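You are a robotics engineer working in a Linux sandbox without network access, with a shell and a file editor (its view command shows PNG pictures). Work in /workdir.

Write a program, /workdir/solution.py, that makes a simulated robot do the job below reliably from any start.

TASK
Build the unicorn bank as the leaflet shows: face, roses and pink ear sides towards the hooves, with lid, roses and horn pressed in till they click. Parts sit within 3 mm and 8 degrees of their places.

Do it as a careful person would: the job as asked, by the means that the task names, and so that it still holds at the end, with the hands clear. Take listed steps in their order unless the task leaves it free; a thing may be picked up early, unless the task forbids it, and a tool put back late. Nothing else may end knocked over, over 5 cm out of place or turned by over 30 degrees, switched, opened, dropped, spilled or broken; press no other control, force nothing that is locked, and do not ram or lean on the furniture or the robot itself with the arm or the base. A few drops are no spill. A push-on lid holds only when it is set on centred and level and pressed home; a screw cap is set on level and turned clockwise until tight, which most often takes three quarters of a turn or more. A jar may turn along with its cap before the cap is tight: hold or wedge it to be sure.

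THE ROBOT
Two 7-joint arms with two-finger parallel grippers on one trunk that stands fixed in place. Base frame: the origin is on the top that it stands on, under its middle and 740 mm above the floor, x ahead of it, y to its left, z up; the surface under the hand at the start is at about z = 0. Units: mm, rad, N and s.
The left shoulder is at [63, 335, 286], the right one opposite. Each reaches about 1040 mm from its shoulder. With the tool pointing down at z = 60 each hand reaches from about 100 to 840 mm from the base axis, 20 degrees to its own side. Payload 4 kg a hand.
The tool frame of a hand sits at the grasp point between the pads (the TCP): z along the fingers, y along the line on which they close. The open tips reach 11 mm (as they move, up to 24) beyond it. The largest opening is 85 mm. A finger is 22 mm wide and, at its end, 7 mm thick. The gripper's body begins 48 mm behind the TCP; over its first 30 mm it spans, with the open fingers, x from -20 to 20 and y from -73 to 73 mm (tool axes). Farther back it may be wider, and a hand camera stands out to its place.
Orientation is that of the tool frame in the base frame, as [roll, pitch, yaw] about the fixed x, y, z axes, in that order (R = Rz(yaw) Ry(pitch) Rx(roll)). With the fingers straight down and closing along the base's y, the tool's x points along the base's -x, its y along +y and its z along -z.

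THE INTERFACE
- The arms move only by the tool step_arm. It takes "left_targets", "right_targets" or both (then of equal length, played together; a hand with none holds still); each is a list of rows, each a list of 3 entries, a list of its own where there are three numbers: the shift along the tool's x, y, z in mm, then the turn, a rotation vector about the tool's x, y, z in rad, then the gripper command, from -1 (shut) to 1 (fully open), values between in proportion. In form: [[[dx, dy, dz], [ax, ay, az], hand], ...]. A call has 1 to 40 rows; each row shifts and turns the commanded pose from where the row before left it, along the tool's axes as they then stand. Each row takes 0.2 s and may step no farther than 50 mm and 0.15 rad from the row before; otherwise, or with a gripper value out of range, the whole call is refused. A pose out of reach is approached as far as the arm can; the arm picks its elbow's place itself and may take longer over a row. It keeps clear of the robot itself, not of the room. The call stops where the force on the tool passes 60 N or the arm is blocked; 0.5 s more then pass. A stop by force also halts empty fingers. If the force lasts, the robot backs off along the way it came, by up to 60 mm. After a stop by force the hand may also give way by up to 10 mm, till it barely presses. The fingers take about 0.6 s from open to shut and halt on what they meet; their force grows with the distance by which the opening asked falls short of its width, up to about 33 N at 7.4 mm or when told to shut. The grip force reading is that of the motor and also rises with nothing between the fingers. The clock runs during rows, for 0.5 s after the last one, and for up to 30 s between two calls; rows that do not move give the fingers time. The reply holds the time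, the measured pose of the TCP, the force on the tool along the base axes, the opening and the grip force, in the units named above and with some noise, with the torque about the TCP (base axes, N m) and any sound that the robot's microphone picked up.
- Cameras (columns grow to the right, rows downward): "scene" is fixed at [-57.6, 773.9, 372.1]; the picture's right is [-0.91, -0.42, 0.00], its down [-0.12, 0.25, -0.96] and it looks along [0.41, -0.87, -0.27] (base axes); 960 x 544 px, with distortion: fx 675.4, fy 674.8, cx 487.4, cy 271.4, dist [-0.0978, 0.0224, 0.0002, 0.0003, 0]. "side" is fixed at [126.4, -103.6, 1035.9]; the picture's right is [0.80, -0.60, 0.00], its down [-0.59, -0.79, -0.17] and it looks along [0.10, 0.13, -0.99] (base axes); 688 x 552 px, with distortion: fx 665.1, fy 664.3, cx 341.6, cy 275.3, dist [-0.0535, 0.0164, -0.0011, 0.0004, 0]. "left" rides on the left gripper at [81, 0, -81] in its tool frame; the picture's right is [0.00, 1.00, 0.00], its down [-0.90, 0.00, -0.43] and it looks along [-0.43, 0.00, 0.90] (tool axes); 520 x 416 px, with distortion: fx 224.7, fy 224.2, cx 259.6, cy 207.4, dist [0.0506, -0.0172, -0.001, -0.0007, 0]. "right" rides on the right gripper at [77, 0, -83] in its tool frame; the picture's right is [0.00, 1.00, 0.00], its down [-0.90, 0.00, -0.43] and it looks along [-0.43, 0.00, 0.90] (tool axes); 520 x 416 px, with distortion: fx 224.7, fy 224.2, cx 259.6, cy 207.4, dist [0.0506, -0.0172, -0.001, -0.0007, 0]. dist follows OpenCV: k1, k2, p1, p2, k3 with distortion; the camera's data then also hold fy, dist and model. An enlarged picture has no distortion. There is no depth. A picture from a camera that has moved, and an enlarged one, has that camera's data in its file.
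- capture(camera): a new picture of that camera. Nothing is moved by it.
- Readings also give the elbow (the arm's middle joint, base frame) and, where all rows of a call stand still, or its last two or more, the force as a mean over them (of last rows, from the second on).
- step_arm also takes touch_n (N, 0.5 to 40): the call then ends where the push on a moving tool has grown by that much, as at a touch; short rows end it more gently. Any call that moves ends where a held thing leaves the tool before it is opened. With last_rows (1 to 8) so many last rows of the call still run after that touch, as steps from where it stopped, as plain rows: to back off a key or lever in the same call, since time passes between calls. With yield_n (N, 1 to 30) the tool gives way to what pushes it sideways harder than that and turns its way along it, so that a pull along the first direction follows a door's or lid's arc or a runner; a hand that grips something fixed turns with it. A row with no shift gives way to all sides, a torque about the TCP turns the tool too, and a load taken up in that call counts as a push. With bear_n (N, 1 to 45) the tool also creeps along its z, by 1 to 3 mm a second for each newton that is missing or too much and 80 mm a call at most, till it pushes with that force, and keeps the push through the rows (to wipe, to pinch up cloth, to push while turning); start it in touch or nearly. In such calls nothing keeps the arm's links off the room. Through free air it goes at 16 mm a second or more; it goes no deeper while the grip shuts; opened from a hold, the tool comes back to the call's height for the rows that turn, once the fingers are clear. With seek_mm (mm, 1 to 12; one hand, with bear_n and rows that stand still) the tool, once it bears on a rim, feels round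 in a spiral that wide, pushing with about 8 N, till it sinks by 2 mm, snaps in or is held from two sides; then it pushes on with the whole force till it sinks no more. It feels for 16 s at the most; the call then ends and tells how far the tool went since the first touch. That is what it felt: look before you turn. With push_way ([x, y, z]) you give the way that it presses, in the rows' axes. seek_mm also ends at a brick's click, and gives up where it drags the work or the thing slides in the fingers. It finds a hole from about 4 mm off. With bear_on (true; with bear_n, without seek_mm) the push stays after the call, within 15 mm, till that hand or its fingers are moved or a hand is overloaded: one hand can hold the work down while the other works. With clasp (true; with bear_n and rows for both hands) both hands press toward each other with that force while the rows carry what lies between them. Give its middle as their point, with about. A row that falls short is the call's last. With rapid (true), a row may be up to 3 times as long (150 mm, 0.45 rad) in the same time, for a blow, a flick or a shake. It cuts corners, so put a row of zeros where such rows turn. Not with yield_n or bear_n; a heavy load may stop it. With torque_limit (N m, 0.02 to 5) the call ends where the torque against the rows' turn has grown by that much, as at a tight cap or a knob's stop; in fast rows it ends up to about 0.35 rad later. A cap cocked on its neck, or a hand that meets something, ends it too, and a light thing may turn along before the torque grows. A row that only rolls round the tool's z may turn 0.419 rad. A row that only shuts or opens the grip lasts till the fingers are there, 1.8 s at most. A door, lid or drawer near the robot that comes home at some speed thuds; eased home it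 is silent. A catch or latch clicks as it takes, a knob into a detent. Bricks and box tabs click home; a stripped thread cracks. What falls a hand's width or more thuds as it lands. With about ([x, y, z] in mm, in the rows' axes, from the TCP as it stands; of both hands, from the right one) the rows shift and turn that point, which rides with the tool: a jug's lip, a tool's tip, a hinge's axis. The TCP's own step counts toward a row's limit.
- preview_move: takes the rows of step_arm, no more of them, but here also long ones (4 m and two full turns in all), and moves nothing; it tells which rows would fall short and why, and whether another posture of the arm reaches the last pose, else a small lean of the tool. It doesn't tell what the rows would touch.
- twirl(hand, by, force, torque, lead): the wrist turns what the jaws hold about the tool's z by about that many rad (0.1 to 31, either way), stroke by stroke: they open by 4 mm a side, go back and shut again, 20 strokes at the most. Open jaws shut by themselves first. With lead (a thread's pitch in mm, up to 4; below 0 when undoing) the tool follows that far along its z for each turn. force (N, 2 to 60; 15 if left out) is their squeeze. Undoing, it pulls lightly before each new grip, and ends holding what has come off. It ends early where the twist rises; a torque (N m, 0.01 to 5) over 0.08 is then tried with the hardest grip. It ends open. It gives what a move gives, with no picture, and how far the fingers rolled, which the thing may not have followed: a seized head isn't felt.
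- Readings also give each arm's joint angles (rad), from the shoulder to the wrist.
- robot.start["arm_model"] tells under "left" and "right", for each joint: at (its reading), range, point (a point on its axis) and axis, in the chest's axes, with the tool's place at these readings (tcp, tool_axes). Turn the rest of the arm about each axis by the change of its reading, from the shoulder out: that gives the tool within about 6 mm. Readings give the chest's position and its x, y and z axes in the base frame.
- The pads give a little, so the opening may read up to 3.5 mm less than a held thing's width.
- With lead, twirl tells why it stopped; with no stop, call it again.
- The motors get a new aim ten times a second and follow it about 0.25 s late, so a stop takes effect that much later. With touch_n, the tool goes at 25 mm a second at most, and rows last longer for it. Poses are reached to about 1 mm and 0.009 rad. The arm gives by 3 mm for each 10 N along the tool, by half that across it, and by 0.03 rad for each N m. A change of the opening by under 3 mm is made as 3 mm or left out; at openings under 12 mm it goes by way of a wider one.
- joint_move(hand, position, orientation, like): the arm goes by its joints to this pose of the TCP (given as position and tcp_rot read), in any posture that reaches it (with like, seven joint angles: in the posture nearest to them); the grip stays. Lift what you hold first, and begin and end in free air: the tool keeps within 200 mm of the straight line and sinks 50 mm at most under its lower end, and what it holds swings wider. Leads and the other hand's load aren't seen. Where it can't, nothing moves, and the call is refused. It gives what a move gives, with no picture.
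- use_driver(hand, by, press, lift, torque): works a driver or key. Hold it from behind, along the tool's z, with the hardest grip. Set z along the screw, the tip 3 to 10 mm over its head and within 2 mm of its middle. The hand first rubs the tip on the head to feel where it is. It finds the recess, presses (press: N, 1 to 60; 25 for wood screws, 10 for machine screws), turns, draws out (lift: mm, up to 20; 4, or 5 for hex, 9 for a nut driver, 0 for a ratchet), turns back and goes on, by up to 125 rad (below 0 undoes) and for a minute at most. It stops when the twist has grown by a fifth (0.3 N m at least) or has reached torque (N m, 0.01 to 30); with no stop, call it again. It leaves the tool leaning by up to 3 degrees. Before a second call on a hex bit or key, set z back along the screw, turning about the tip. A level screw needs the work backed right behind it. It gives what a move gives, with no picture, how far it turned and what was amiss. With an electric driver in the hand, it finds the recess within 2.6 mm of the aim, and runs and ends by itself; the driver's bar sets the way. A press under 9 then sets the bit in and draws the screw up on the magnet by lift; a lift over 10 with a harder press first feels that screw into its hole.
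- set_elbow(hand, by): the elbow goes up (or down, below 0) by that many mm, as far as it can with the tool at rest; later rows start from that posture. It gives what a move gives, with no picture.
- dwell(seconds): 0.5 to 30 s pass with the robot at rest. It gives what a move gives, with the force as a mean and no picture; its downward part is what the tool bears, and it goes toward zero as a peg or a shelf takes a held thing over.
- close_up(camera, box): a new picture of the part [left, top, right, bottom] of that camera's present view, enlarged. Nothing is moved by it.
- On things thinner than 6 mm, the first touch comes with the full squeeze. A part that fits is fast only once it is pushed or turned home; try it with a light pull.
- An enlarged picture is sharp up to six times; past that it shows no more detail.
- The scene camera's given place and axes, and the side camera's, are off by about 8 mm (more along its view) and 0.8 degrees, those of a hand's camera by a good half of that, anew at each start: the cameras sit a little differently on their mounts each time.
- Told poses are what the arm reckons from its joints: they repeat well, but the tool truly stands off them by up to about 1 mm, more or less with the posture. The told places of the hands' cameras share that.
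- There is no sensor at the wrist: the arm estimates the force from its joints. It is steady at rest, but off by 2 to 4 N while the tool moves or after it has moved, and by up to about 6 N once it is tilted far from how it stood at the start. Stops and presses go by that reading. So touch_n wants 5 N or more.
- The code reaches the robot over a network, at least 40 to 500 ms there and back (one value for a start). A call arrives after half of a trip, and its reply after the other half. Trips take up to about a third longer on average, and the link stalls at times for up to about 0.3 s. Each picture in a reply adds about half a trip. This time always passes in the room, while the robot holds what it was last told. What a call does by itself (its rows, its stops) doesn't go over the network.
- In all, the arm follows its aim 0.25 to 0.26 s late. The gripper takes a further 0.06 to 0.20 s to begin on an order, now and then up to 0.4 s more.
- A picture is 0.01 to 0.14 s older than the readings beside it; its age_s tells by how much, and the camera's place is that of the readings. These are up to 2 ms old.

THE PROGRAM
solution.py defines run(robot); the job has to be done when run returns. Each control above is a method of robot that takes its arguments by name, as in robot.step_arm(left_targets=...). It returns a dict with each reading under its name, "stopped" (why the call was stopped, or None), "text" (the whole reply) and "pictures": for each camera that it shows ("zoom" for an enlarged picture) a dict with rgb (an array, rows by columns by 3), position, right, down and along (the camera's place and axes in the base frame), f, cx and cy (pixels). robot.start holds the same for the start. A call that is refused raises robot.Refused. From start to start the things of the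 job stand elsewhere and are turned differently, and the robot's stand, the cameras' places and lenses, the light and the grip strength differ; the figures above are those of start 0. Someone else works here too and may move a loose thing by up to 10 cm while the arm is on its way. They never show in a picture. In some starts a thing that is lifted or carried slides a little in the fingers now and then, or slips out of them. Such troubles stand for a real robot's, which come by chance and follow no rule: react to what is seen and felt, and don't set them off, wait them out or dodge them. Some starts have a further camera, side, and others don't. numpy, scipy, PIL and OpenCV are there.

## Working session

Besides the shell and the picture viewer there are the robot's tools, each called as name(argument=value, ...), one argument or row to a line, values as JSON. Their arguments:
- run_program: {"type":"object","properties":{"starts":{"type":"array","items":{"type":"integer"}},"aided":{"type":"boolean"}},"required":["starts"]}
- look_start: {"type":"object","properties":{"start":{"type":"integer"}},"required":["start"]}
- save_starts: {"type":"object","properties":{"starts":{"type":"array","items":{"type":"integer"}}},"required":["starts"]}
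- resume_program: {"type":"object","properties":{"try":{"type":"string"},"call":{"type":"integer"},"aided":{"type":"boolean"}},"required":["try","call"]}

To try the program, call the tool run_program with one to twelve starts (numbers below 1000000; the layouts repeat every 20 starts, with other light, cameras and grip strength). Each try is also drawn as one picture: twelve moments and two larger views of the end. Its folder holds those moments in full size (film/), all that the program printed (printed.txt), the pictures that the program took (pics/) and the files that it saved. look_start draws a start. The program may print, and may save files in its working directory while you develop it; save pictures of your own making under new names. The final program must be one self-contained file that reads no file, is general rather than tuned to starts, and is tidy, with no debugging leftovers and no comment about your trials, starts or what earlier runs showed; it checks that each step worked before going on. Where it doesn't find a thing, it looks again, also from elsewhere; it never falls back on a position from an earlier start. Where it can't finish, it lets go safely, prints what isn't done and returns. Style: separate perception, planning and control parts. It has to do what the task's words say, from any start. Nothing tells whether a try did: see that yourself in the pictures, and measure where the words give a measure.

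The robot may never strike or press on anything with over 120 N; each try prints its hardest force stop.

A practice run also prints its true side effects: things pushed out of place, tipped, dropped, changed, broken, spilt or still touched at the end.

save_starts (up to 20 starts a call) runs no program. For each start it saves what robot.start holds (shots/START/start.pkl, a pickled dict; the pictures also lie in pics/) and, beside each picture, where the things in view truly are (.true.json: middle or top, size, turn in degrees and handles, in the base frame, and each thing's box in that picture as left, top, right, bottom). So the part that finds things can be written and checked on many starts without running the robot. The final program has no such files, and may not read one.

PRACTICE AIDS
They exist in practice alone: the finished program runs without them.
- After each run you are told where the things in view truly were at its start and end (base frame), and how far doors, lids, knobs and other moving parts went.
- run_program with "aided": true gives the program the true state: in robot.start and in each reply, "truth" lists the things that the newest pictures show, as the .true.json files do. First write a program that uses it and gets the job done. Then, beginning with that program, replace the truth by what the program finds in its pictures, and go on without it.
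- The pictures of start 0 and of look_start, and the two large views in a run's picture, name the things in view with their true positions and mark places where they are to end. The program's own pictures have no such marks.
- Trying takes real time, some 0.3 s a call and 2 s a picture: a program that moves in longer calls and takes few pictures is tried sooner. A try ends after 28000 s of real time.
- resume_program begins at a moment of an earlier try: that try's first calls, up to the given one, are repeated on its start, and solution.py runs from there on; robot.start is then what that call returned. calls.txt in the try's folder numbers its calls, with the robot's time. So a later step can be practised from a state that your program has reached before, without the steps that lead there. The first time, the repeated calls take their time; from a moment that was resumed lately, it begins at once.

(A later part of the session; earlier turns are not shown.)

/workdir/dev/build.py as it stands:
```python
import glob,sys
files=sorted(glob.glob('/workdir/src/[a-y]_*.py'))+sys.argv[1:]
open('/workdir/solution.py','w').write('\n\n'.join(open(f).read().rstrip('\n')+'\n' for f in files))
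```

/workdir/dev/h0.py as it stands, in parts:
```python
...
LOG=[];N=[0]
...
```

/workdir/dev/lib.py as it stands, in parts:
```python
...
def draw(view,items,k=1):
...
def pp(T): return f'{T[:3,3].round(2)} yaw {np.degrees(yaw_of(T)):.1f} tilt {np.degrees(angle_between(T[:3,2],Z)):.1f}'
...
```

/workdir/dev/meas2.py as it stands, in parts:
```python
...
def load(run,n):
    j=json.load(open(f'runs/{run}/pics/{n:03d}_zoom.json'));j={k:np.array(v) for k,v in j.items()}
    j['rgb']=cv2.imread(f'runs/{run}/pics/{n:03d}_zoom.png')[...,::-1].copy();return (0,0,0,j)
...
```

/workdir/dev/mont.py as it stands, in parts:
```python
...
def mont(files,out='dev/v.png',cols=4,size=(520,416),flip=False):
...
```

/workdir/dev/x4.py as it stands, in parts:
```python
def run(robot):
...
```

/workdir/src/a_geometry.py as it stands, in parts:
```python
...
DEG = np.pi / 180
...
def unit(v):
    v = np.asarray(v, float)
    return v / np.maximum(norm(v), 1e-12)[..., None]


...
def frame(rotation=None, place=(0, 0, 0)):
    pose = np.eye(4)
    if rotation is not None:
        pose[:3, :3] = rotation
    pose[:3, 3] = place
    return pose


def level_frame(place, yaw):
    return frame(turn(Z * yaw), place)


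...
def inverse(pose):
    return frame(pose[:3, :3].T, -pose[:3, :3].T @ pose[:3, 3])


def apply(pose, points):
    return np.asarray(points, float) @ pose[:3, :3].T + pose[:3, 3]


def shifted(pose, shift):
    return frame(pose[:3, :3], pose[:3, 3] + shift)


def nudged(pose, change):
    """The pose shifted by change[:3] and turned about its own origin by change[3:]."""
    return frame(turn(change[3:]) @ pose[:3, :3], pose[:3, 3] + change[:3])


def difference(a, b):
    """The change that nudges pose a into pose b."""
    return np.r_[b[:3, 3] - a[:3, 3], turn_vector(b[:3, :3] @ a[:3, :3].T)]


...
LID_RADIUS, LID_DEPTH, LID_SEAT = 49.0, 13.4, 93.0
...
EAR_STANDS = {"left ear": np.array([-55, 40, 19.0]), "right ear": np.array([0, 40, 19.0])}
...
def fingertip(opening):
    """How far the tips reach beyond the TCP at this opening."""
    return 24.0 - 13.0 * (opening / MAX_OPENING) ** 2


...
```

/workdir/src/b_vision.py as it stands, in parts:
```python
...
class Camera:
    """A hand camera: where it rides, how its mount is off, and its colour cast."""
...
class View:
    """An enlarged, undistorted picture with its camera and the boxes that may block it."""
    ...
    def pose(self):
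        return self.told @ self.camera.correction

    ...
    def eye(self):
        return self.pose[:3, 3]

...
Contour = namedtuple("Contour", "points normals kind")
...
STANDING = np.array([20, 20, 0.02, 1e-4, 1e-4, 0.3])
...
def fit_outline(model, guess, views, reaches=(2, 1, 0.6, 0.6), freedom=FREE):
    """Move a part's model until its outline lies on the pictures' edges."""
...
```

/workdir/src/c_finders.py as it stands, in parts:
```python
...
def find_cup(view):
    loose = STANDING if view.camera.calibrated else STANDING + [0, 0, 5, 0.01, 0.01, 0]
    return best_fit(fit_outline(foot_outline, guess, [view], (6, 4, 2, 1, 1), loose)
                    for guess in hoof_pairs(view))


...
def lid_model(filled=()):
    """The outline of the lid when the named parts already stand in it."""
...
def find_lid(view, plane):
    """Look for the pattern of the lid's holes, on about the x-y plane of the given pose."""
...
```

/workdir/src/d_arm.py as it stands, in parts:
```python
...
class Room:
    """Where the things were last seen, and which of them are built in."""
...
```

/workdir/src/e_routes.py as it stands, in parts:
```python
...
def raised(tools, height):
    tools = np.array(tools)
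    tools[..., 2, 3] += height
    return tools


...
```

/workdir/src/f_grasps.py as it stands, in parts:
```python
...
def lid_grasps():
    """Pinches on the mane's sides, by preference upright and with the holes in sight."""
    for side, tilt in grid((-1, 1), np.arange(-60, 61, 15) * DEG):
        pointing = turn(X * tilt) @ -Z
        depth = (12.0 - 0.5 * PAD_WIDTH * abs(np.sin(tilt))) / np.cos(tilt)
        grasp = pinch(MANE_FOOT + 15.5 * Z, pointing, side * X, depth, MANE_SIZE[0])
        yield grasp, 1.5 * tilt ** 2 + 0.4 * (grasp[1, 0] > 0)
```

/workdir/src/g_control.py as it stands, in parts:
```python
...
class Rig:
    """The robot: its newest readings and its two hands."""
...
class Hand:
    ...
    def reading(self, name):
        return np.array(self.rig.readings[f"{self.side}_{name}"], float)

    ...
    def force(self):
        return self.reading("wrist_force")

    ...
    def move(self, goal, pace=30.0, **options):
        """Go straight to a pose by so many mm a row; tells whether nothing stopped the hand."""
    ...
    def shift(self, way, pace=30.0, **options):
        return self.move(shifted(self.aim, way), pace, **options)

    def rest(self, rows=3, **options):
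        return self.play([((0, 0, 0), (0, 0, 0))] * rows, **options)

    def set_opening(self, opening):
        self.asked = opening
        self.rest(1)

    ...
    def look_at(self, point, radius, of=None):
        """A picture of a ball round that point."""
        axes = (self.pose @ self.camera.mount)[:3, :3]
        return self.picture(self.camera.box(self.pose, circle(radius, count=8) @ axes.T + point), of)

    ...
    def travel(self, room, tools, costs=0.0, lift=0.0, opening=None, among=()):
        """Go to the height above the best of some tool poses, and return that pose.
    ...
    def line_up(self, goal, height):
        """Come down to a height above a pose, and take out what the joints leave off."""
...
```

run_program(
  starts=[17,9],
)

```text
start 17: the program crashed; ended at 113 s after 61 calls; force stops 0; side effects: kit bank lid is still touched; picture: runs/015_start17/film.png
truly, at the start (base frame, mm): bank cup middle [331.0, 85.0, 45.0], turned -88.0 degrees; face sleeve middle [373.0, 451.0, 49.0], turned -26.0 degrees; foam ear middle [361.0, -50.0, 35.0], turned -97.0 degrees; foam ear middle [354.0, -105.0, 35.0], turned -97.0 degrees; maned bank lid middle [236.0, 336.0, 28.0], turned -158.0 degrees; peg rose middle [179.0, 213.0, 10.0], turned -10.0 degrees; peg rose middle [206.0, -14.0, 10.0], turned 62.0 degrees; peg rose middle [323.0, -46.0, 19.0], turned -52.0 degrees; peg horn middle [382.0, -105.0, 17.0], turned 130.0 degrees; bank first parts board middle [314.0, 339.0, 5.0], turned -87.0 degrees; bank second parts board middle [314.0, -100.0, 11.0], turned -97.0 degrees; leaflet middle [575.0, 89.0, 133.0], turned -90.0 degrees
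truly, at the end (base frame, mm): bank cup middle [331.0, 84.0, 45.0], turned -88.0 degrees; face sleeve middle [339.0, 84.0, 47.0], turned -88.0 degrees; foam ear middle [361.0, -50.0, 35.0], turned -97.0 degrees; foam ear middle [354.0, -105.0, 35.0], turned -97.0 degrees; maned bank lid middle [235.0, 336.0, 98.0], turned -158.0 degrees; peg rose middle [179.0, 213.0, 10.0], turned -10.0 degrees; peg rose middle [206.0, -14.0, 10.0], turned 62.0 degrees; peg rose middle [323.0, -46.0, 19.0], turned -52.0 degrees; peg horn middle [382.0, -105.0, 17.0], turned 130.0 degrees; bank first parts board middle [313.0, 339.0, 5.0], turned -87.0 degrees; leaflet middle [575.0, 89.0, 133.0], turned -90.0 degrees; bank second parts board middle [314.0, -100.0, 11.0], turned -97.0 degrees
leaflet [477.  90.   0.] yaw -90.0 tilt 0.0
rack [309.2  -96.17  -0.01] yaw -96.6 tilt 0.0
board [309.11 343.97   0.  ] yaw 3.0 tilt 0.0
cup [334.22  89.47   3.96] yaw -87.7 tilt 0.2
lid [230.92 340.44  26.26] yaw -158.0 tilt 0.9
sleeve [371.07 462.59  93.87] yaw -0.0 tilt 7.3
left ear [355.23 -46.11  18.99] yaw -96.6 tilt 0.0
right ear [ 348.93 -100.75   18.99] yaw -96.6 tilt 0.0
lid 14 [232.11 337.67  26.87] yaw -158.2 tilt 0.3 1.0
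lid 16 [239.   338.21  26.59] yaw -158.3 tilt 0.3 1.0
lid 18 [240.24 334.4   26.48] yaw -158.3 tilt 0.3 1.0
lid 21 [231.66 334.75  26.97] yaw -158.3 tilt 0.5 1.0
lid 24 [241.35 332.42  23.78] yaw -157.9 tilt 0.6 1.0
calibrated [235.91 335.11  22.41] yaw -158.0 tilt 0.0 [-3.4    0.436  3.953 -0.005 -0.005 -0.004]
sleeve 26 [374.79 455.66  90.88] yaw 13.0 tilt 7.8 1.0 0
sleeve 28 [374.78 455.84  90.84] yaw -24.0 tilt 8.1 0.9 2
gate 31 [374.83 455.97  90.79] yaw -24.0 tilt 8.1 0.82
True
width 3.1 38.9
in hand 37 [ 0.479 -0.805 -0.143  0.002  0.001 -0.   ] 0.88
cup 41 [338.93  83.36   0.  ] yaw -87.6 tilt 0.0 -> [339.97  83.79   0.01] yaw -87.5 tilt 0.0 0.68
in hand 42 [ 0.94  -0.152 -1.098 -0.002 -0.003  0.   ] 0.88
lined [-0.01  -0.083  0.302  0.002  0.003  0.   ]
True [340.29  83.75 169.08] yaw -87.5 tilt 0.2 [ 2.1 -1.9  0.6]
True [339.39  83.65 138.98] yaw -87.5 tilt 0.2 [ 1.1 -1.1  1.1]
True [339.11  83.76 105.58] yaw -87.5 tilt 0.2 [ 2.3 -1.   1.8]
in hand 49 [ 0.195 -0.193  0.975  0.     0.003 -0.   ] 0.95
sleeve on 53 [339.47  83.48  89.02] yaw -87.5 tilt 0.2 0.99
gate 55 [236.16 335.06  22.28] yaw -158.0 tilt 0.2 1.0
True
width 4.5 41.2
in hand 61 [ 1.112  0.075  1.855 -0.062 -0.024  0.005] 0.09
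Traceback (most recent call last):
  File "solution.py", line 1523, in run
    tool=goal@inverse(hand.grip);hand.travel(room,tool[None],0,80,12)
                                 ~~~~~~~~~~~^^^^^^^^^^^^^^^^^^^^^^^^^
  File "solution.py", line 1419, in travel
    raise Trouble(f"no clear way for the {self.side} hand")
<run_path>.Trouble: no clear way for the left hand

start 9: the program ran to its end; ended at 165 s after 95 calls; force stops 0; side effects: none; picture: runs/015_start9/film.png
truly, at the start (base frame, mm): bank cup middle [356.0, 21.0, 45.0], turned -91.0 degrees; face sleeve middle [444.0, 366.0, 48.0], turned -46.0 degrees; foam ear middle [338.0, -111.0, 35.0], turned -85.0 degrees; foam ear middle [343.0, -166.0, 35.0], turned -85.0 degrees; maned bank lid middle [372.0, 200.0, 28.0], turned -56.0 degrees; peg rose middle [460.0, -136.0, 10.0], turned -85.0 degrees; peg rose middle [187.0, -151.0, 10.0], turned 16.0 degrees; peg rose middle [197.0, -271.0, 10.0], turned -6.0 degrees; peg horn middle [155.0, -78.0, 8.0], turned -153.0 degrees; leaflet middle [614.0, 21.0, 133.0], turned -93.0 degrees; bank second parts board middle [303.0, -169.0, 11.0], turned -85.0 degrees; bank first parts board middle [322.0, 277.0, 5.0], turned -117.0 degrees
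truly, at the end (base frame, mm): bank cup middle [352.0, 6.0, 45.0], turned -105.0 degrees; face sleeve middle [360.0, 4.0, 47.0], turned -103.0 degrees; foam ear middle [338.0, -111.0, 35.0], turned -86.0 degrees; foam ear middle [343.0, -166.0, 35.0], turned -86.0 degrees; maned bank lid middle [362.0, 24.0, 109.0], turned -89.0 degrees; peg rose middle [460.0, -136.0, 10.0], turned -85.0 degrees; peg rose middle [187.0, -151.0, 10.0], turned 16.0 degrees; peg rose middle [197.0, -271.0, 10.0], turned -6.0 degrees; peg horn middle [155.0, -78.0, 8.0], turned -153.0 degrees; leaflet middle [614.0, 21.0, 133.0], turned -93.0 degrees; bank second parts board middle [303.0, -169.0, 11.0], turned -86.0 degrees; bank first parts board middle [322.0, 277.0, 5.0], turned -117.0 degrees
yaw -91.3 tilt 0.4
lid [375.64 202.55  22.93] yaw -55.8 tilt 0.4
sleeve [449.88 372.03  90.59] yaw -0.0 tilt 5.9
left ear [ 345.81 -114.89   18.99] yaw -84.9 tilt 0.0
right ear [ 350.69 -169.68   18.99] yaw -84.9 tilt 0.0
lid 12 [367.6  200.01  21.31] yaw -55.8 tilt 0.2 1.0
lid 17 [373.69 195.41  19.69] yaw -56.0 tilt 0.4 1.0
lid 22 [369.21 202.44  19.6 ] yaw -55.9 tilt 0.5 1.0
lid 25 [374.62 201.61  19.73] yaw -55.9 tilt 0.5 1.0
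lid 27 [375.43 197.35  21.5 ] yaw -55.9 tilt 0.2 0.99
calibrated [371.64 199.32  21.9 ] yaw -55.9 tilt 0.0 [-3.338 -0.604 -1.915  0.006 -0.001  0.   ]
sleeve 29 [445.53 367.82  89.23] yaw 13.0 tilt 6.2 0.99 0
sleeve 32 [445.5  368.05  89.45] yaw 26.0 tilt 6.1 0.57 1
sleeve 34 [446.39 368.65  89.53] yaw -44.9 tilt 6.1 0.54 1
gate 37 [446.43 368.74  89.53] yaw -45.0 tilt 6.3 0.64
True
width 3.2 36.6
in hand 43 [ 0.036 -0.157 -0.341  0.003  0.006 -0.001] 0.91
cup 46 [364.65  18.89   0.  ] yaw -91.3 tilt 0.0 -> [360.56  20.37   0.  ] yaw -88.9 tilt 0.0 0.06
in hand 47 [ 0.347  0.349  1.485 -0.031  0.029 -0.   ] 0.41
lined [ 0.012 -0.286 -0.252 -0.     0.002 -0.001]
   # 53 step_arm ["stopped in row 9 (left hand): the force on the tool changed by as much as was asked; the commanded pose now lies on the row's line, as far along as the tool got"]
False [360.63  20.1  176.18] yaw -89.0 tilt 0.8 [ 0.8 -0.1  2. ]
in hand 54 [0.146 0.317 0.305 0.004 0.001 0.   ] 0.41
sleeve on 58 [362.14  21.94  83.64] yaw -88.9 tilt 11.0 0.12
gate 60 [371.84 198.98  21.88] yaw -55.9 tilt 0.1 1.0
True
width 4.5 38.6
in hand 66 [-1.348 -0.505  2.173 -0.163  0.05  -0.   ] 0.07
sleeve 69 [360.43  24.57  89.05] yaw -89.0 tilt 8.0 0.0
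in hand 70 [-0.336 -0.262  1.394 -0.009  0.009  0.006] 0.14
lined [ 0.631  0.199  0.39   0.001  0.002 -0.001]
   # 78 step_arm ["stopped in row 10 (left hand): the force on the tool changed by as much as was asked; the commanded pose now lies on the row's line, as far along as the tool got"]
False [360.38  24.21 103.36] yaw -88.7 tilt 0.5 [ 3.1 -1.   2.2]
80 [359.61  24.56 103.28] yaw -89.2 tilt 0.4 [ 1.7 -0.3  4.7]
82 [359.25  24.   102.92] yaw -89.2 tilt 0.3 [2.3 0.  8.4]
84 [359.6   23.25 102.87] yaw -89.2 tilt 0.4 [ 1.4 -0.3 11.6]
86 [360.3   23.   102.77] yaw -89.2 tilt 0.4 [ 0.8 -0.6 15.2]
88 [360.56  22.56 102.63] yaw -89.2 tilt 0.6 [ 0.9 -0.2 19. ]
90 [360.94  21.83 102.27] yaw -89.3 tilt 0.8 [ 0.5  0.1 22.6]
in hand 91 [-2.035 -0.382  5.583  0.109  0.074  0.091] 0.13
lid on 95 [361.74  22.51 103.  ] yaw -89.2 tilt 0.1 0.98
```

View /workdir/runs/015_start9/film.png

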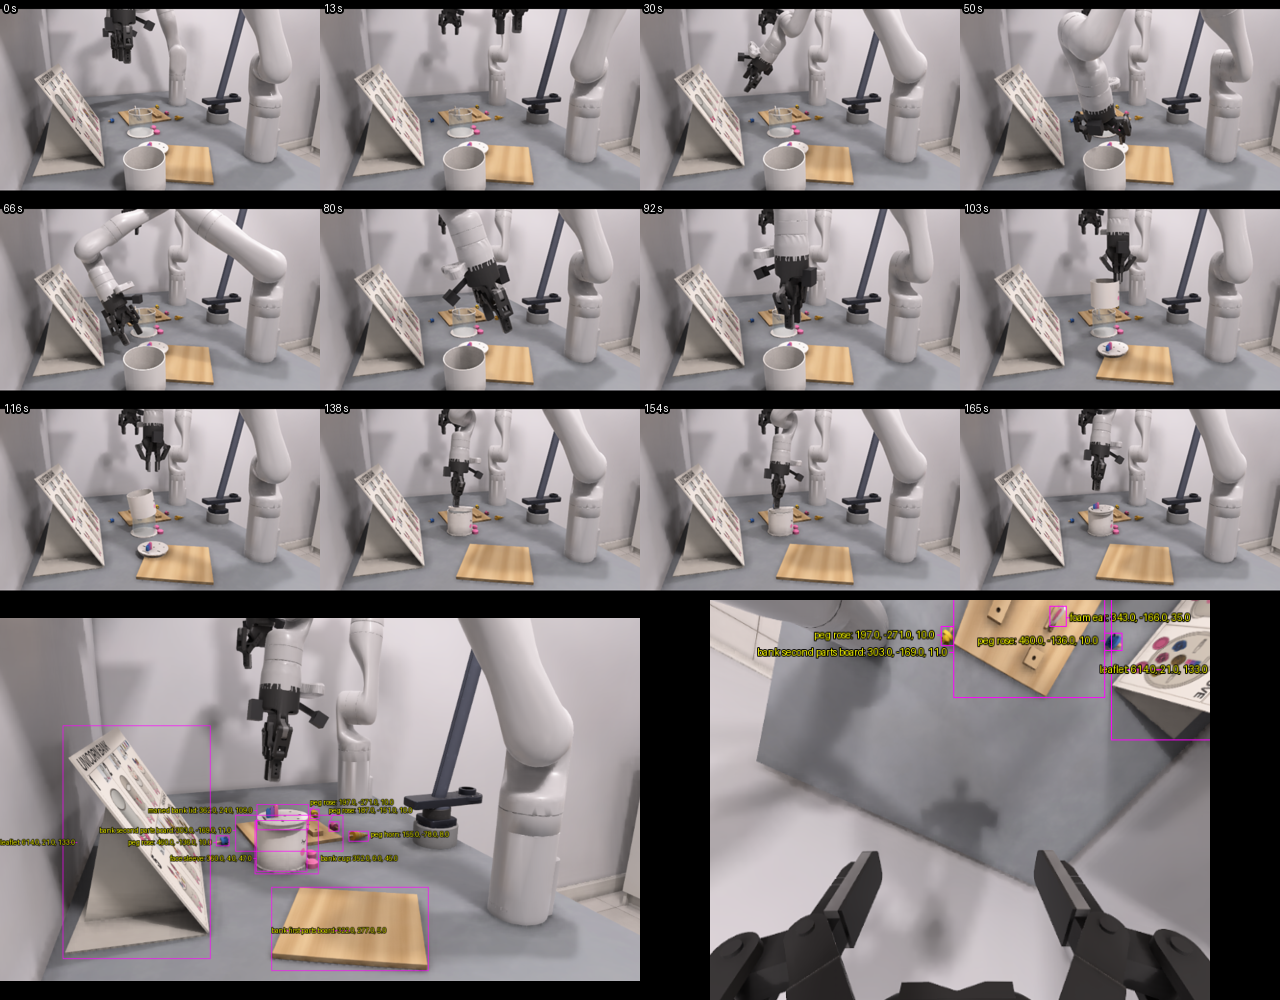

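```bash
cd /workdir; ls runs/015_start9/pics runs/015_start17/pics; cat dev/mont.py
```

```text
runs/015_start17/pics:
000_left.json
000_left.png
000_right.json
000_right.png
000_scene.json
000_scene.png
000_side.json
000_side.png
002_zoom.json
002_zoom.png
003_zoom.json
003_zoom.png
007_zoom.json
007_zoom.png
008_zoom.json
008_zoom.png
011_zoom.json
011_zoom.png
012_zoom.json
012_zoom.png
017_zoom.json
017_zoom.png
020_zoom.json
020_zoom.png
022_zoom.json
022_zoom.png
026_zoom.json
026_zoom.png
031_zoom.json
031_zoom.png
033_zoom.json
033_zoom.png
036_zoom.json
036_zoom.png
040_zoom.json
040_zoom.png
047_zoom.json
047_zoom.png
052_zoom.json
052_zoom.png
053_zoom.json
053_zoom.png
062_zoom.json
062_zoom.png
066_zoom.json
066_zoom.png
069_zoom.json
069_zoom.png
076_zoom.json
076_zoom.png

runs/015_start9/pics:
000_left.json
000_left.png
000_right.json
000_right.png
000_scene.json
000_scene.png
000_side.json
000_side.png
002_zoom.json
002_zoom.png
003_zoom.json
003_zoom.png
006_zoom.json
006_zoom.png
007_zoom.json
007_zoom.png
009_zoom.json
009_zoom.png
010_zoom.json
010_zoom.png
015_zoom.json
015_zoom.png
022_zoom.json
022_zoom.png
029_zoom.json
029_zoom.png
034_zoom.json
034_zoom.png
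037_zoom.json
037_zoom.png
039_zoom.json
039_zoom.png
043_zoom.json
043_zoom.png
046_zoom.json
046_zoom.png
050_zoom.json
050_zoom.png
057_zoom.json
057_zoom.png
061_zoom.json
061_zoom.png
062_zoom.json
062_zoom.png
070_zoom.json
070_zoom.png
075_zoom.json
075_zoom.png
078_zoom.json
078_zoom.png
085_zoom.json
085_zoom.png
088_zoom.json
088_zoom.png
089_zoom.json
089_zoom.png
113_zoom.json
113_zoom.png
118_zoom.json
118_zoom.png
import sys,glob,cv2,numpy as np
def mont(files,out='dev/v.png',cols=4,size=(520,416),flip=False):
    ims=[]
    for f in files:
        im=cv2.imread(f) if isinstance(f,str) else f
        s=min(size[0]/im.shape[1],size[1]/im.shape[0]); 
        if abs(s-1)>.03: im=cv2.resize(im,None,fx=s,fy=s,interpolation=cv2.INTER_AREA)
        t=np.zeros((size[1],size[0],3),np.uint8); im=im[:size[1],:size[0]]; t[:im.shape[0],:im.shape[1]]=im
        if isinstance(f,str): cv2.putText(t,f.split('/')[-1][:-4],(2,12),0,.45,(0,255,0),1)
        ims.append(t)
    while len(ims)%cols: ims.append(np.zeros_like(ims[0]))
    cv2.imwrite(out,np.vstack([np.hstack(ims[i:i+cols]) for i in range(0,len(ims),cols)]))
if __name__=='__main__':
    cols=int(sys.argv[1]); w=int(sys.argv[2]); mont(sys.argv[3:],cols=cols,size=(w,int(w*.8)))
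```

```bash
cd /workdir; A=runs/015_start9/pics; B=runs/015_start17/pics; python3 dev/mont.py 4 480 $A/043_zoom.png $A/046_zoom.png $A/057_zoom.png $A/061_zoom.png $A/062_zoom.png $A/078_zoom.png $A/085_zoom.png $A/088_zoom.png $B/052_zoom.png $B/066_zoom.png $B/069_zoom.png $B/076_zoom.png
```

```text
(no output)
```

View /workdir/dev/v.png

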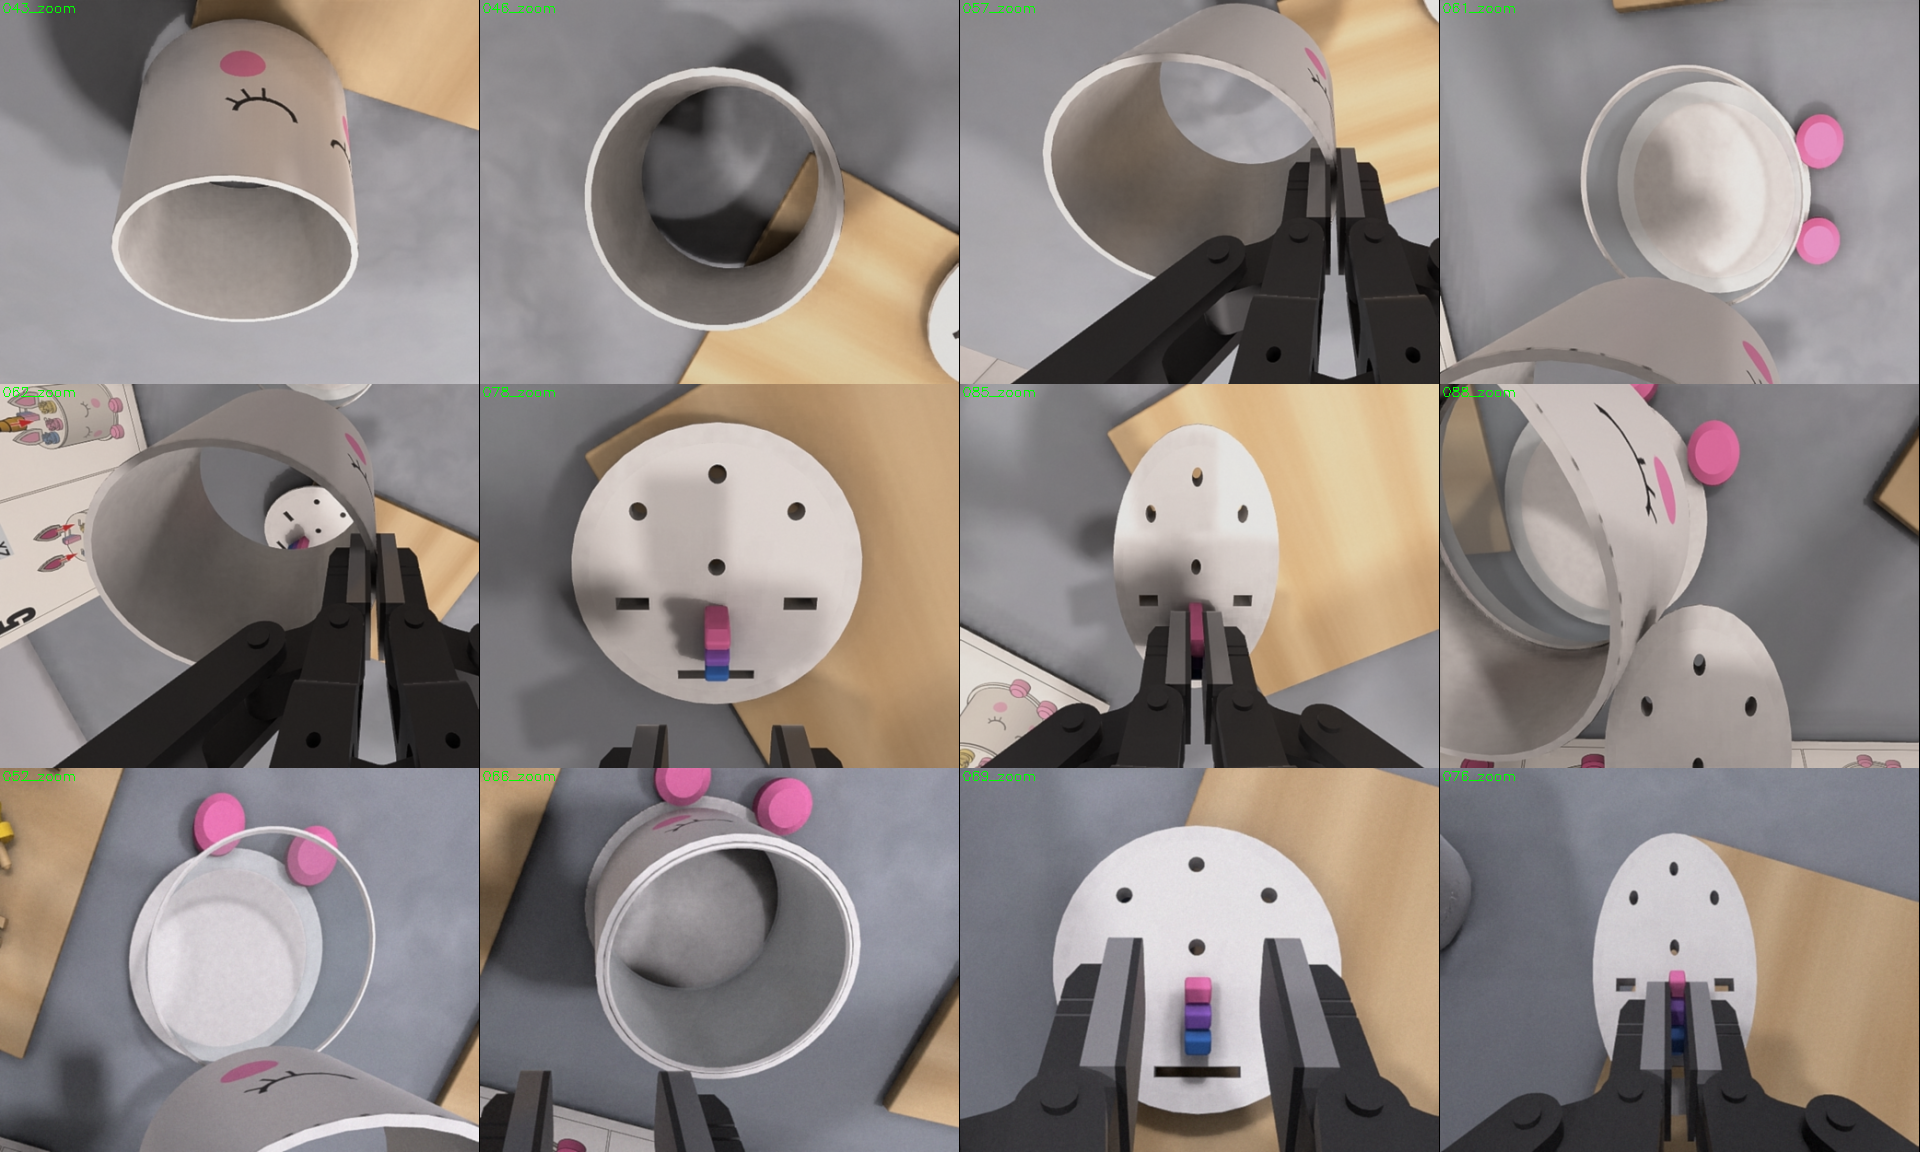

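```bash
cd /workdir; cat >> dev/lib.py <<'EOF'
def run_views(run):
    """views of a run by call number"""
    s=int(run.split('start')[1].split('/')[0]);LOG=pickle.load(open(run+'/log.pkl','rb'));files=sorted(glob.glob(run+'/pics/*_zoom.png'));out={}
    def pic(f):
        d=json.load(open(f[:-4]+'.json'));d=d.get('camera',d);d['rgb']=cv2.imread(f)[...,::-1];return d
    import copy
    C={}
    for h in('left','right'):
        p=pic(run+f'/pics/000_{h}.png');C[h]=Camera(p,np.eye(4))
    for l,f in zip(LOG,files):
        c=copy.copy(C[l[1]]);c.correction=l[2];c.calibrated=not np.allclose(l[2],np.eye(4));v=View(pic(f),c,[]);v.blockers=l[3];v.tool=l[4];v.opening=l[5];v.file=f;v.side=l[1];c.told=inverse(l[4])@v.told;out[l[0]]=v
    return out
EOF
cat runs/015_start9/pics/061_zoom.json | head -c 600; cat > dev/t12.py <<'EOF'
exec(open('/workdir/dev/lib.py').read())
V=run_views('runs/015_start9');print({k:v.file[-12:-9] for k,v in V.items()})
f=find_cup(V[46]);print(pp(f.pose),f.support);f=fit_outline(cup_outline,f.pose,[V[46]],(2,1,.6,.6),STANDING);print(pp(f.pose),f.support)
ims=[draw(V[46],[(cup_outline,f.pose)],1.5)]
def sq(s):
    m=lid_model();S=np.diag([s,1,1,1.])
    def o(view,pose): return [Contour(c.points*[s,1,1],c.normals,c.kind) for c in m(view,pose@S)]
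    return o
for run,k,k0,g in(('runs/015_start9',66,60,None),('runs/015_start17',61,55,None)):
    V=run_views(run);lid=find_lid(V[k0],frame(place=Z*22)).pose;v=V[k];guess=raised(lid,70);print(pp(guess),v.opening)
    for s in np.arange(.5,.66,.02):
        f=fit_outline(sq(s),guess,[v],(4,2,1,.6,.6));print(round(s,2),difference(guess,f.pose),round(f.support,2))
    f,s=max(((fit_outline(sq(s),guess,[v],(4,2,1,.6,.6)),s) for s in np.arange(.5,.66,.01)),key=lambda t:t[0].support);ims.append(draw(v,[(sq(s),f.pose)],1.5))
mont(ims,cols=3,size=(780,624))
EOF
python3 dev/t12.py
```

```text
{"position": [317.2, 18.9, 315.3], "right": [-0.9997, 0.0255, -0.0], "down": [0.023, 0.907, 0.4204], "along": [0.0108, 0.4203, -0.9073], "f": 554.1, "cx": 356.8, "cy": 455.7, "age_s": 0.034}{2: '002', 3: '003', 5: '006', 6: '007', 8: '009', 9: '010', 12: '015', 17: '022', 22: '029', 25: '034', 27: '037', 29: '039', 32: '043', 34: '046', 37: '050', 43: '057', 46: '061', 47: '062', 54: '070', 58: '075', 60: '078', 66: '085', 69: '088', 70: '089', 91: '113', 95: '118'}
[351.48  20.86   0.  ] yaw -90.5 tilt 0.0 0.703030303030303
[351.56  20.79   0.01] yaw -90.6 tilt 0.0 0.6680497925311203
[371.84 198.98  91.89] yaw -55.9 tilt 0.1 4.5
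0.5 [-2.334 -1.998  7.813 -0.063  0.157  0.026] 0.44
0.52 [-1.723 -2.259  6.728 -0.052  0.116  0.013] 0.56
0.54 [-0.572 -1.57   3.955 -0.034  0.07   0.005] 0.67
0.56 [ 0.49  -0.906  1.311 -0.011  0.018 -0.002] 0.86
0.58 [ 1.379 -0.36  -0.976  0.003 -0.036 -0.01 ] 0.81
0.6 [ 2.371  0.253 -3.335  0.004 -0.093 -0.026] 0.63
0.62 [ 3.177  1.013 -5.774  0.045 -0.168 -0.024] 0.51
0.64 [ 1.995  1.651 -5.34   0.178 -0.139  0.032] 0.38
0.66 [ 1.557  2.061 -5.3    0.237 -0.13   0.055] 0.33
[ 0.  0. 70.] yaw 0.0 tilt 0.0 4.5
0.5 [0. 0. 0. 0. 0. 0.] 0.0
0.52 [0. 0. 0. 0. 0. 0.] 0.0
0.54 [0. 0. 0. 0. 0. 0.] 0.0
0.56 [0. 0. 0. 0. 0. 0.] 0.0
0.58 [0. 0. 0. 0. 0. 0.] 0.0
0.6 [0. 0. 0. 0. 0. 0.] 0.0
0.62 [0. 0. 0. 0. 0. 0.] 0.0
0.64 [0. 0. 0. 0. 0. 0.] 0.0
0.66 [0. 0. 0. 0. 0. 0.] 0.0
```

```bash
cd /workdir; sed -n '50,62p' runs/015_start17/calls.txt | cut -c1-150; cat >> dev/h0.py <<'EOF'
def save_state(rig,room):
    pickle.dump((N[0],{k:v.copy() for k,v in room.poses.items()},list(room.built),[(h.camera.correction,h.camera.calibrated,h.aim,h.asked,h.held,h.grip) for h in rig.hands]),open(f'state{N[0]}.pkl','wb'))
EOF
cat > dev/x6.py <<'EOF'
def run(robot):
    import os
    print(os.getcwd(),os.path.exists('/workdir/shots/17/start.pkl'),list(robot.start.keys()),list(robot.start.get('pictures',{})))
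EOF
python3 dev/build.py dev/h0.py dev/x6.py
```

```text
50 89.4 s step_arm
51 90.6 s step_arm
52 91.9 s step_arm
53 92.0 s close_up
54 105.7 s joint_move
55 105.8 s close_up
56 107.0 s step_arm
57 109.0 s step_arm
58 110.2 s step_arm
59 111.4 s step_arm
60 113.0 s step_arm
61 113.0 s close_up
```

resume_program(
  try="015_start17",
  call=55,
)

```text
start 17: the program ran to its end; ended at 106 s after 0 calls; force stops 0; side effects: none; picture: runs/016_start17/film.png
truly, at the start (base frame, mm): bank cup middle [331.0, 85.0, 45.0], turned -88.0 degrees; face sleeve middle [373.0, 451.0, 49.0], turned -26.0 degrees; foam ear middle [361.0, -50.0, 35.0], turned -97.0 degrees; foam ear middle [354.0, -105.0, 35.0], turned -97.0 degrees; maned bank lid middle [236.0, 336.0, 28.0], turned -158.0 degrees; peg rose middle [179.0, 213.0, 10.0], turned -10.0 degrees; peg rose middle [206.0, -14.0, 10.0], turned 62.0 degrees; peg rose middle [323.0, -46.0, 19.0], turned -52.0 degrees; peg horn middle [382.0, -105.0, 17.0], turned 130.0 degrees; bank first parts board middle [314.0, 339.0, 5.0], turned -87.0 degrees; bank second parts board middle [314.0, -100.0, 11.0], turned -97.0 degrees; leaflet middle [575.0, 89.0, 133.0], turned -90.0 degrees
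truly, at the end (base frame, mm): bank cup middle [331.0, 84.0, 45.0], turned -88.0 degrees; face sleeve middle [339.0, 84.0, 47.0], turned -88.0 degrees; foam ear middle [361.0, -50.0, 35.0], turned -97.0 degrees; foam ear middle [354.0, -105.0, 35.0], turned -97.0 degrees; maned bank lid middle [236.0, 336.0, 28.0], turned -158.0 degrees; peg rose middle [179.0, 213.0, 10.0], turned -10.0 degrees; peg rose middle [206.0, -14.0, 10.0], turned 62.0 degrees; peg rose middle [323.0, -46.0, 19.0], turned -52.0 degrees; peg horn middle [382.0, -105.0, 17.0], turned 130.0 degrees; bank first parts board middle [314.0, 339.0, 5.0], turned -87.0 degrees; leaflet middle [575.0, 89.0, 133.0], turned -90.0 degrees; bank second parts board middle [314.0, -100.0, 11.0], turned -97.0 degrees
/workdir/runs/016_start17 True ['stopped', 'text', 'time', 'left_position', 'left_tcp_rot', 'left_wrist_force', 'left_torque', 'left_grip_width', 'left_finger_force', 'left_joint angles', 'left_elbow', 'right_position', 'right_tcp_rot', 'right_wrist_force', 'right_torque', 'right_grip_width', 'right_finger_force', 'right_joint angles', 'right_elbow', 'chest position', 'chest axes', '2.96 times; it has an f, cx and cy of its own', 'pictures', 'arm_model'] ['zoom']
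```

```bash
cd /workdir; cat >> dev/h0.py <<'EOF'
def resumed(robot,s):
    d=pickle.load(open(f'/workdir/shots/{s}/start.pkl','rb'));now=dict(robot.start)
    class R:
        start=d
    rig=Rig(R);rig.robot=robot;rig.readings.update(now)
    for h in rig.hands: h.aim=h.pose;h.asked=h.opening
    return rig,Room()
def load_state(rig,room,f):
    N[0],room.poses,room.built,H=pickle.load(open(f,'rb'))
    for h,x in zip(rig.hands,H): h.camera.correction,h.camera.calibrated,h.aim,h.asked,h.held,h.grip=x
def sq(m,s):
    S=np.diag([s,1,1,1.])
    return lambda view,pose:[Contour(c.points*[s,1,1],c.normals,c.kind) for c in m(view,pose@S)]
EOF
cat > dev/x6.py <<'EOF'
def run(robot):
    rig,room=resumed(robot,17);hand=rig.hands[0];P=room.poses;N[0]=55
    hand.camera.correction=nudged(np.eye(4),np.array([-3.213,0.212,3.945,-0.0068,-0.0048,-0.004]));hand.camera.calibrated=True
    P.update(leaflet=level_frame((477,90,0),-np.pi/2),rack=level_frame((314,-100,0),-97*DEG),board=level_frame((314,339,0),3*DEG),cup=level_frame((339.47,83.48,0),-87.5*DEG),sleeve=level_frame((339.47,83.48,89),-87.5*DEG),lid=level_frame((236.16,335.06,22.3),-158*DEG))
    for n in EAR_STANDS: P[n]=P['rack']@frame(place=EAR_STANDS[n])
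    v=hand.look_at(P['lid'][:3,3],65);f=fit_outline(lid_model(),P['lid'],[v]);print('gate',N[0],pp(f.pose),round(f.support,2));P['lid']=f.pose
    g=next(g for g,c in lid_grasps() if c==0)
    hand.move(raised(f.pose@g,30));print(hand.move(f.pose@g,5,touch_n=8));hand.set_opening(6.5);hand.rest(3);print('width',hand.opening,hand.reading('finger_force'))
    hand.held='lid';hand.grip=inverse(hand.pose)@f.pose
    def inhand():
        T=hand.pose@hand.grip;v=hand.look_at(T[:3,3],65,'lid')
        f,s=max(((fit_outline(sq(lid_model(),s),T,[v],(3,2,1,.6,.6)),s) for s in np.arange(.55,1.01,.01)),key=lambda t:t[0].support)
        print('in hand',N[0],s,hand.opening,hand.reading('finger_force'),difference(T,f.pose),round(f.support,2))
    inhand();hand.shift(70*Z,15);inhand()
    goal=P['cup']@frame(place=Z*LID_SEAT)
    tool=goal@inverse(hand.grip);hand.travel(room,tool[None],0,80,12)
    hand.move(shifted(hand.aim,-75*unit(tool[:3,0]*[1,1,0])));v=hand.look_at(P['sleeve'][:3,3],70)
    f=fit_outline(sleeve_outline,P['sleeve'],[v],(5,3,2,1,.6));print('sleeve',N[0],pp(f.pose),round(f.support,2))
    inhand()
    goal[:2,3]=f.pose[:2,3];tool=goal@inverse(hand.grip)
    hand.move(raised(tool,50));hand.line_up(tool,15);print('lined',difference(hand.pose,raised(tool,15)));save_state(rig,room)
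    ok=hand.shift(-20*Z,1,touch_n=6);print(ok,pp(hand.pose@hand.grip),hand.force)
    inhand()
    hand.set_opening(24);hand.rest(3);hand.held=None;hand.shift(70*Z)
    v=hand.look_at(goal[:3,3],65);f=fit_outline(lid_model(),goal,[v],(8,4,2,1,.6));print('lid on',N[0],pp(f.pose),round(f.support,2));P['lid']=f.pose
    save_state(rig,room)
    hand.set_opening(0);tool=frame(hand.aim[:3,:3],apply(f.pose,(0,-6,fingertip(0))))
    hand.move(raised(tool,40));hand.move(raised(tool,6));hand.rest(3);print(hand.force)
    ok=hand.shift(-10*Z,1,touch_n=5)
    for i in range(9):
        hand.rest(3);print(N[0],hand.pose[2,3]-fingertip(0),hand.force)
        if hand.force[2]>40: break
        hand.shift(-2*Z,1)
    hand.shift(80*Z)
    v=hand.look_at(goal[:3,3],65);f=fit_outline(lid_model(),goal,[v],(8,4,2,1,.6));print('lid on',N[0],pp(f.pose),round(f.support,2));P['lid']=f.pose
    save_state(rig,room)
EOF
python3 dev/build.py dev/h0.py dev/x6.py
```

```text
(no output)
```

resume_program(
  try="015_start17",
  call=55,
)

```text
start 17: the program ran to its end; ended at 185 s after 46 calls; force stops 0; side effects: none; picture: runs/017_start17/film.png
truly, at the start (base frame, mm): bank cup middle [331.0, 85.0, 45.0], turned -88.0 degrees; face sleeve middle [373.0, 451.0, 49.0], turned -26.0 degrees; foam ear middle [361.0, -50.0, 35.0], turned -97.0 degrees; foam ear middle [354.0, -105.0, 35.0], turned -97.0 degrees; maned bank lid middle [236.0, 336.0, 28.0], turned -158.0 degrees; peg rose middle [179.0, 213.0, 10.0], turned -10.0 degrees; peg rose middle [206.0, -14.0, 10.0], turned 62.0 degrees; peg rose middle [323.0, -46.0, 19.0], turned -52.0 degrees; peg horn middle [382.0, -105.0, 17.0], turned 130.0 degrees; bank first parts board middle [314.0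, 339.0, 5.0], turned -87.0 degrees; bank second parts board middle [314.0, -100.0, 11.0], turned -97.0 degrees; leaflet middle [575.0, 89.0, 133.0], turned -90.0 degrees
truly, at the end (base frame, mm): bank cup middle [331.0, 84.0, 45.0], turned -88.0 degrees; face sleeve middle [339.0, 84.0, 47.0], turned -88.0 degrees; foam ear middle [361.0, -50.0, 35.0], turned -97.0 degrees; foam ear middle [354.0, -105.0, 35.0], turned -97.0 degrees; maned bank lid middle [236.0, 336.0, 28.0], turned -158.0 degrees; peg rose middle [179.0, 213.0, 10.0], turned -10.0 degrees; peg rose middle [206.0, -14.0, 10.0], turned 62.0 degrees; peg rose middle [323.0, -46.0, 19.0], turned -52.0 degrees; peg horn middle [382.0, -105.0, 17.0], turned 130.0 degrees; bank second parts board middle [314.0, -100.0, 11.0], turned -97.0 degrees; leaflet middle [575.0, 89.0, 133.0], turned -90.0 degrees; bank first parts board middle [314.0, 339.0, 5.0], turned -87.0 degrees
gate 56 [236.12 334.94  22.36] yaw -158.0 tilt 0.2 1.0
   # 57 step_arm ['left hand out of reach, approached as far as the arm can: row 7 (row 7: joint 4 at its end (1 is at the shoulder); short by 5.0 mm and 0.087 rad)']
   # 58 step_arm ['left hand out of reach, approached as far as the arm can: row 5 (row 5: joint 4, 7 at its end (1 is at the shoulder); short by 6.0 mm and 0.0 rad)']
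True
width 5.9 0.1
in hand 61 1.0000000000000004 5.9 0.1 [-0.083  0.011  0.048  0.004 -0.     0.   ] 1.0
in hand 63 0.55 5.9 0.0 [ 1.226 -2.215 -2.768  0.279  0.203 -0.034] 0.15
sleeve 66 [339.22  83.89  89.08] yaw -87.5 tilt 0.9 1.0
in hand 67 0.7700000000000002 5.9 0.1 [ 0.503 -0.035 -3.236  0.05  -0.035 -0.023] 0.17
lined [-0.085  0.084  0.494 -0.002 -0.004  0.001]
True [339.4   83.6   88.59] yaw -87.5 tilt 0.3 [ 1.9 -0.9  1.8]
in hand 72 0.9800000000000004 5.9 0.0 [ 0.645  0.176  2.998 -0.002  0.065  0.01 ] 0.41
lid on 76 [339.64  84.08  88.59] yaw -87.8 tilt 0.3 0.39
[ 1.8 -1.6  0.9]
82 85.2 [ 0.8 -1.9  0.9]
84 83.1 [ 1.6 -2.   1.8]
86 80.8 [ 2.2 -1.3  2.5]
88 78.8 [ 2.3 -1.1  2.4]
90 76.8 [ 1.6 -2.   2.4]
92 74.6 [ 1.6 -2.4  2.8]
94 72.7 [ 2.2 -1.9  2.5]
96 70.5 [ 1.5 -1.5  2.1]
98 68.6 [ 1.5 -1.3  1.5]
lid on 101 [339.97  83.73  86.13] yaw -86.7 tilt 3.9 0.26
```

```bash
cd /workdir; sed -i 's/g=next(g for g,c in lid_grasps() if c==0)/g=min((g for g,c in lid_grasps()),key=lambda g:norm(difference(f.pose@g,hand.pose)[3:]))/' dev/x6.py; python3 dev/build.py dev/h0.py dev/x6.py
```

```text
(no output)
```

resume_program(
  try="015_start17",
  call=55,
)

```text
start 17: the program ran to its end; ended at 184 s after 48 calls; force stops 0; side effects: none; picture: runs/018_start17/film.png
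truly, at the start (base frame, mm): bank cup middle [331.0, 85.0, 45.0], turned -88.0 degrees; face sleeve middle [373.0, 451.0, 49.0], turned -26.0 degrees; foam ear middle [361.0, -50.0, 35.0], turned -97.0 degrees; foam ear middle [354.0, -105.0, 35.0], turned -97.0 degrees; maned bank lid middle [236.0, 336.0, 28.0], turned -158.0 degrees; peg rose middle [179.0, 213.0, 10.0], turned -10.0 degrees; peg rose middle [206.0, -14.0, 10.0], turned 62.0 degrees; peg rose middle [323.0, -46.0, 19.0], turned -52.0 degrees; peg horn middle [382.0, -105.0, 17.0], turned 130.0 degrees; bank first parts board middle [314.0, 339.0, 5.0], turned -87.0 degrees; bank second parts board middle [314.0, -100.0, 11.0], turned -97.0 degrees; leaflet middle [575.0, 89.0, 133.0], turned -90.0 degrees
truly, at the end (base frame, mm): bank cup middle [332.0, 85.0, 45.0], turned -88.0 degrees; face sleeve middle [341.0, 85.0, 47.0], turned -88.0 degrees; foam ear middle [361.0, -50.0, 35.0], turned -97.0 degrees; foam ear middle [354.0, -105.0, 35.0], turned -97.0 degrees; maned bank lid middle [353.0, 92.0, 109.0], turned -88.0 degrees; peg rose middle [179.0, 213.0, 10.0], turned -10.0 degrees; peg rose middle [206.0, -14.0, 10.0], turned 62.0 degrees; peg rose middle [323.0, -46.0, 19.0], turned -52.0 degrees; peg horn middle [382.0, -105.0, 17.0], turned 130.0 degrees; leaflet middle [575.0, 89.0, 133.0], turned -90.0 degrees; bank second parts board middle [314.0, -100.0, 11.0], turned -97.0 degrees; bank first parts board middle [314.0, 339.0, 5.0], turned -87.0 degrees
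gate 56 [236.12 334.94  22.36] yaw -158.0 tilt 0.2 1.0
True
width 6.7 3.5
in hand 61 0.8500000000000003 6.7 3.5 [ 0.117  0.112  0.529 -0.003 -0.009 -0.006] 0.98
in hand 63 0.8500000000000003 6.7 2.9 [-0.322  0.178 -0.43   0.012 -0.003 -0.005] 0.95
   refused joint_move it found no way there; nothing moved {'hand': 'left', 'position': [373.74030820248527, 84.6072481585756, 201.47145521059824], 'like': [-0.06592512277643067, 1.1404479811575483, -1.2047224167747583, 1.2318522453283107, 0.3404215035255484, 1.7802794554358783, 2.0409927405137878], 'orientation': [3.141265721064262, -0.7888723547521799, -3.0946732987704464]}
sleeve 69 [353.24  93.85  75.59] yaw -84.1 tilt 9.0 0.0
in hand 70 0.8500000000000003 6.7 3.0 [-1.093 -1.016 -0.062  0.007  0.007 -0.005] 0.97
lined [ 0.113 -0.024 -0.329  0.001 -0.    -0.   ]
   # 74 step_arm ["stopped in row 13 (left hand): the force on the tool changed by as much as was asked; the commanded pose now lies on the row's line, as far along as the tool got"]
False [353.63  93.4   99.33] yaw -87.4 tilt 0.1 [ 2.1 -0.2  3.9]
in hand 75 0.8500000000000003 6.7 3.7 [-1.468 -1.251  4.043  0.     0.    -0.003] 0.97
lid on 79 [352.61  92.76 103.54] yaw -87.3 tilt 0.2 1.0
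[ 2.4 -0.7  2.8]
   # 84 step_arm ["stopped in row 11 (left hand): the force on the tool changed by as much as was asked; the commanded pose now lies on the row's line, as far along as the tool got"]
85 102.9 [ 1.7 -0.7  3.9]
87 102.6 [ 1.5 -0.6  7.6]
89 102.4 [ 1.6 -1.2 12.4]
91 102.3 [ 1.1 -0.8 17.1]
93 102.1 [ 0.9 -0.5 21.7]
95 102.0 [ 0.4 -0.1 26.4]
97 101.9 [-0.1 -0.9 30.9]
99 101.8 [ 0.2 -0.2 35.6]
101 101.7 [-1.  -0.1 40.2]
lid on 103 [352.69  91.88 103.84] yaw -86.6 tilt 2.9 0.38
```

```bash
cd /workdir; ls runs/018_start17/pics/*.png; python3 dev/mont.py 4 480 runs/018_start17/pics/*zoom.png
```

```text
runs/018_start17/pics/071_zoom.png
runs/018_start17/pics/072_zoom.png
runs/018_start17/pics/078_zoom.png
runs/018_start17/pics/080_zoom.png
runs/018_start17/pics/088_zoom.png
runs/018_start17/pics/089_zoom.png
runs/018_start17/pics/095_zoom.png
runs/018_start17/pics/100_zoom.png
runs/018_start17/pics/127_zoom.png
```

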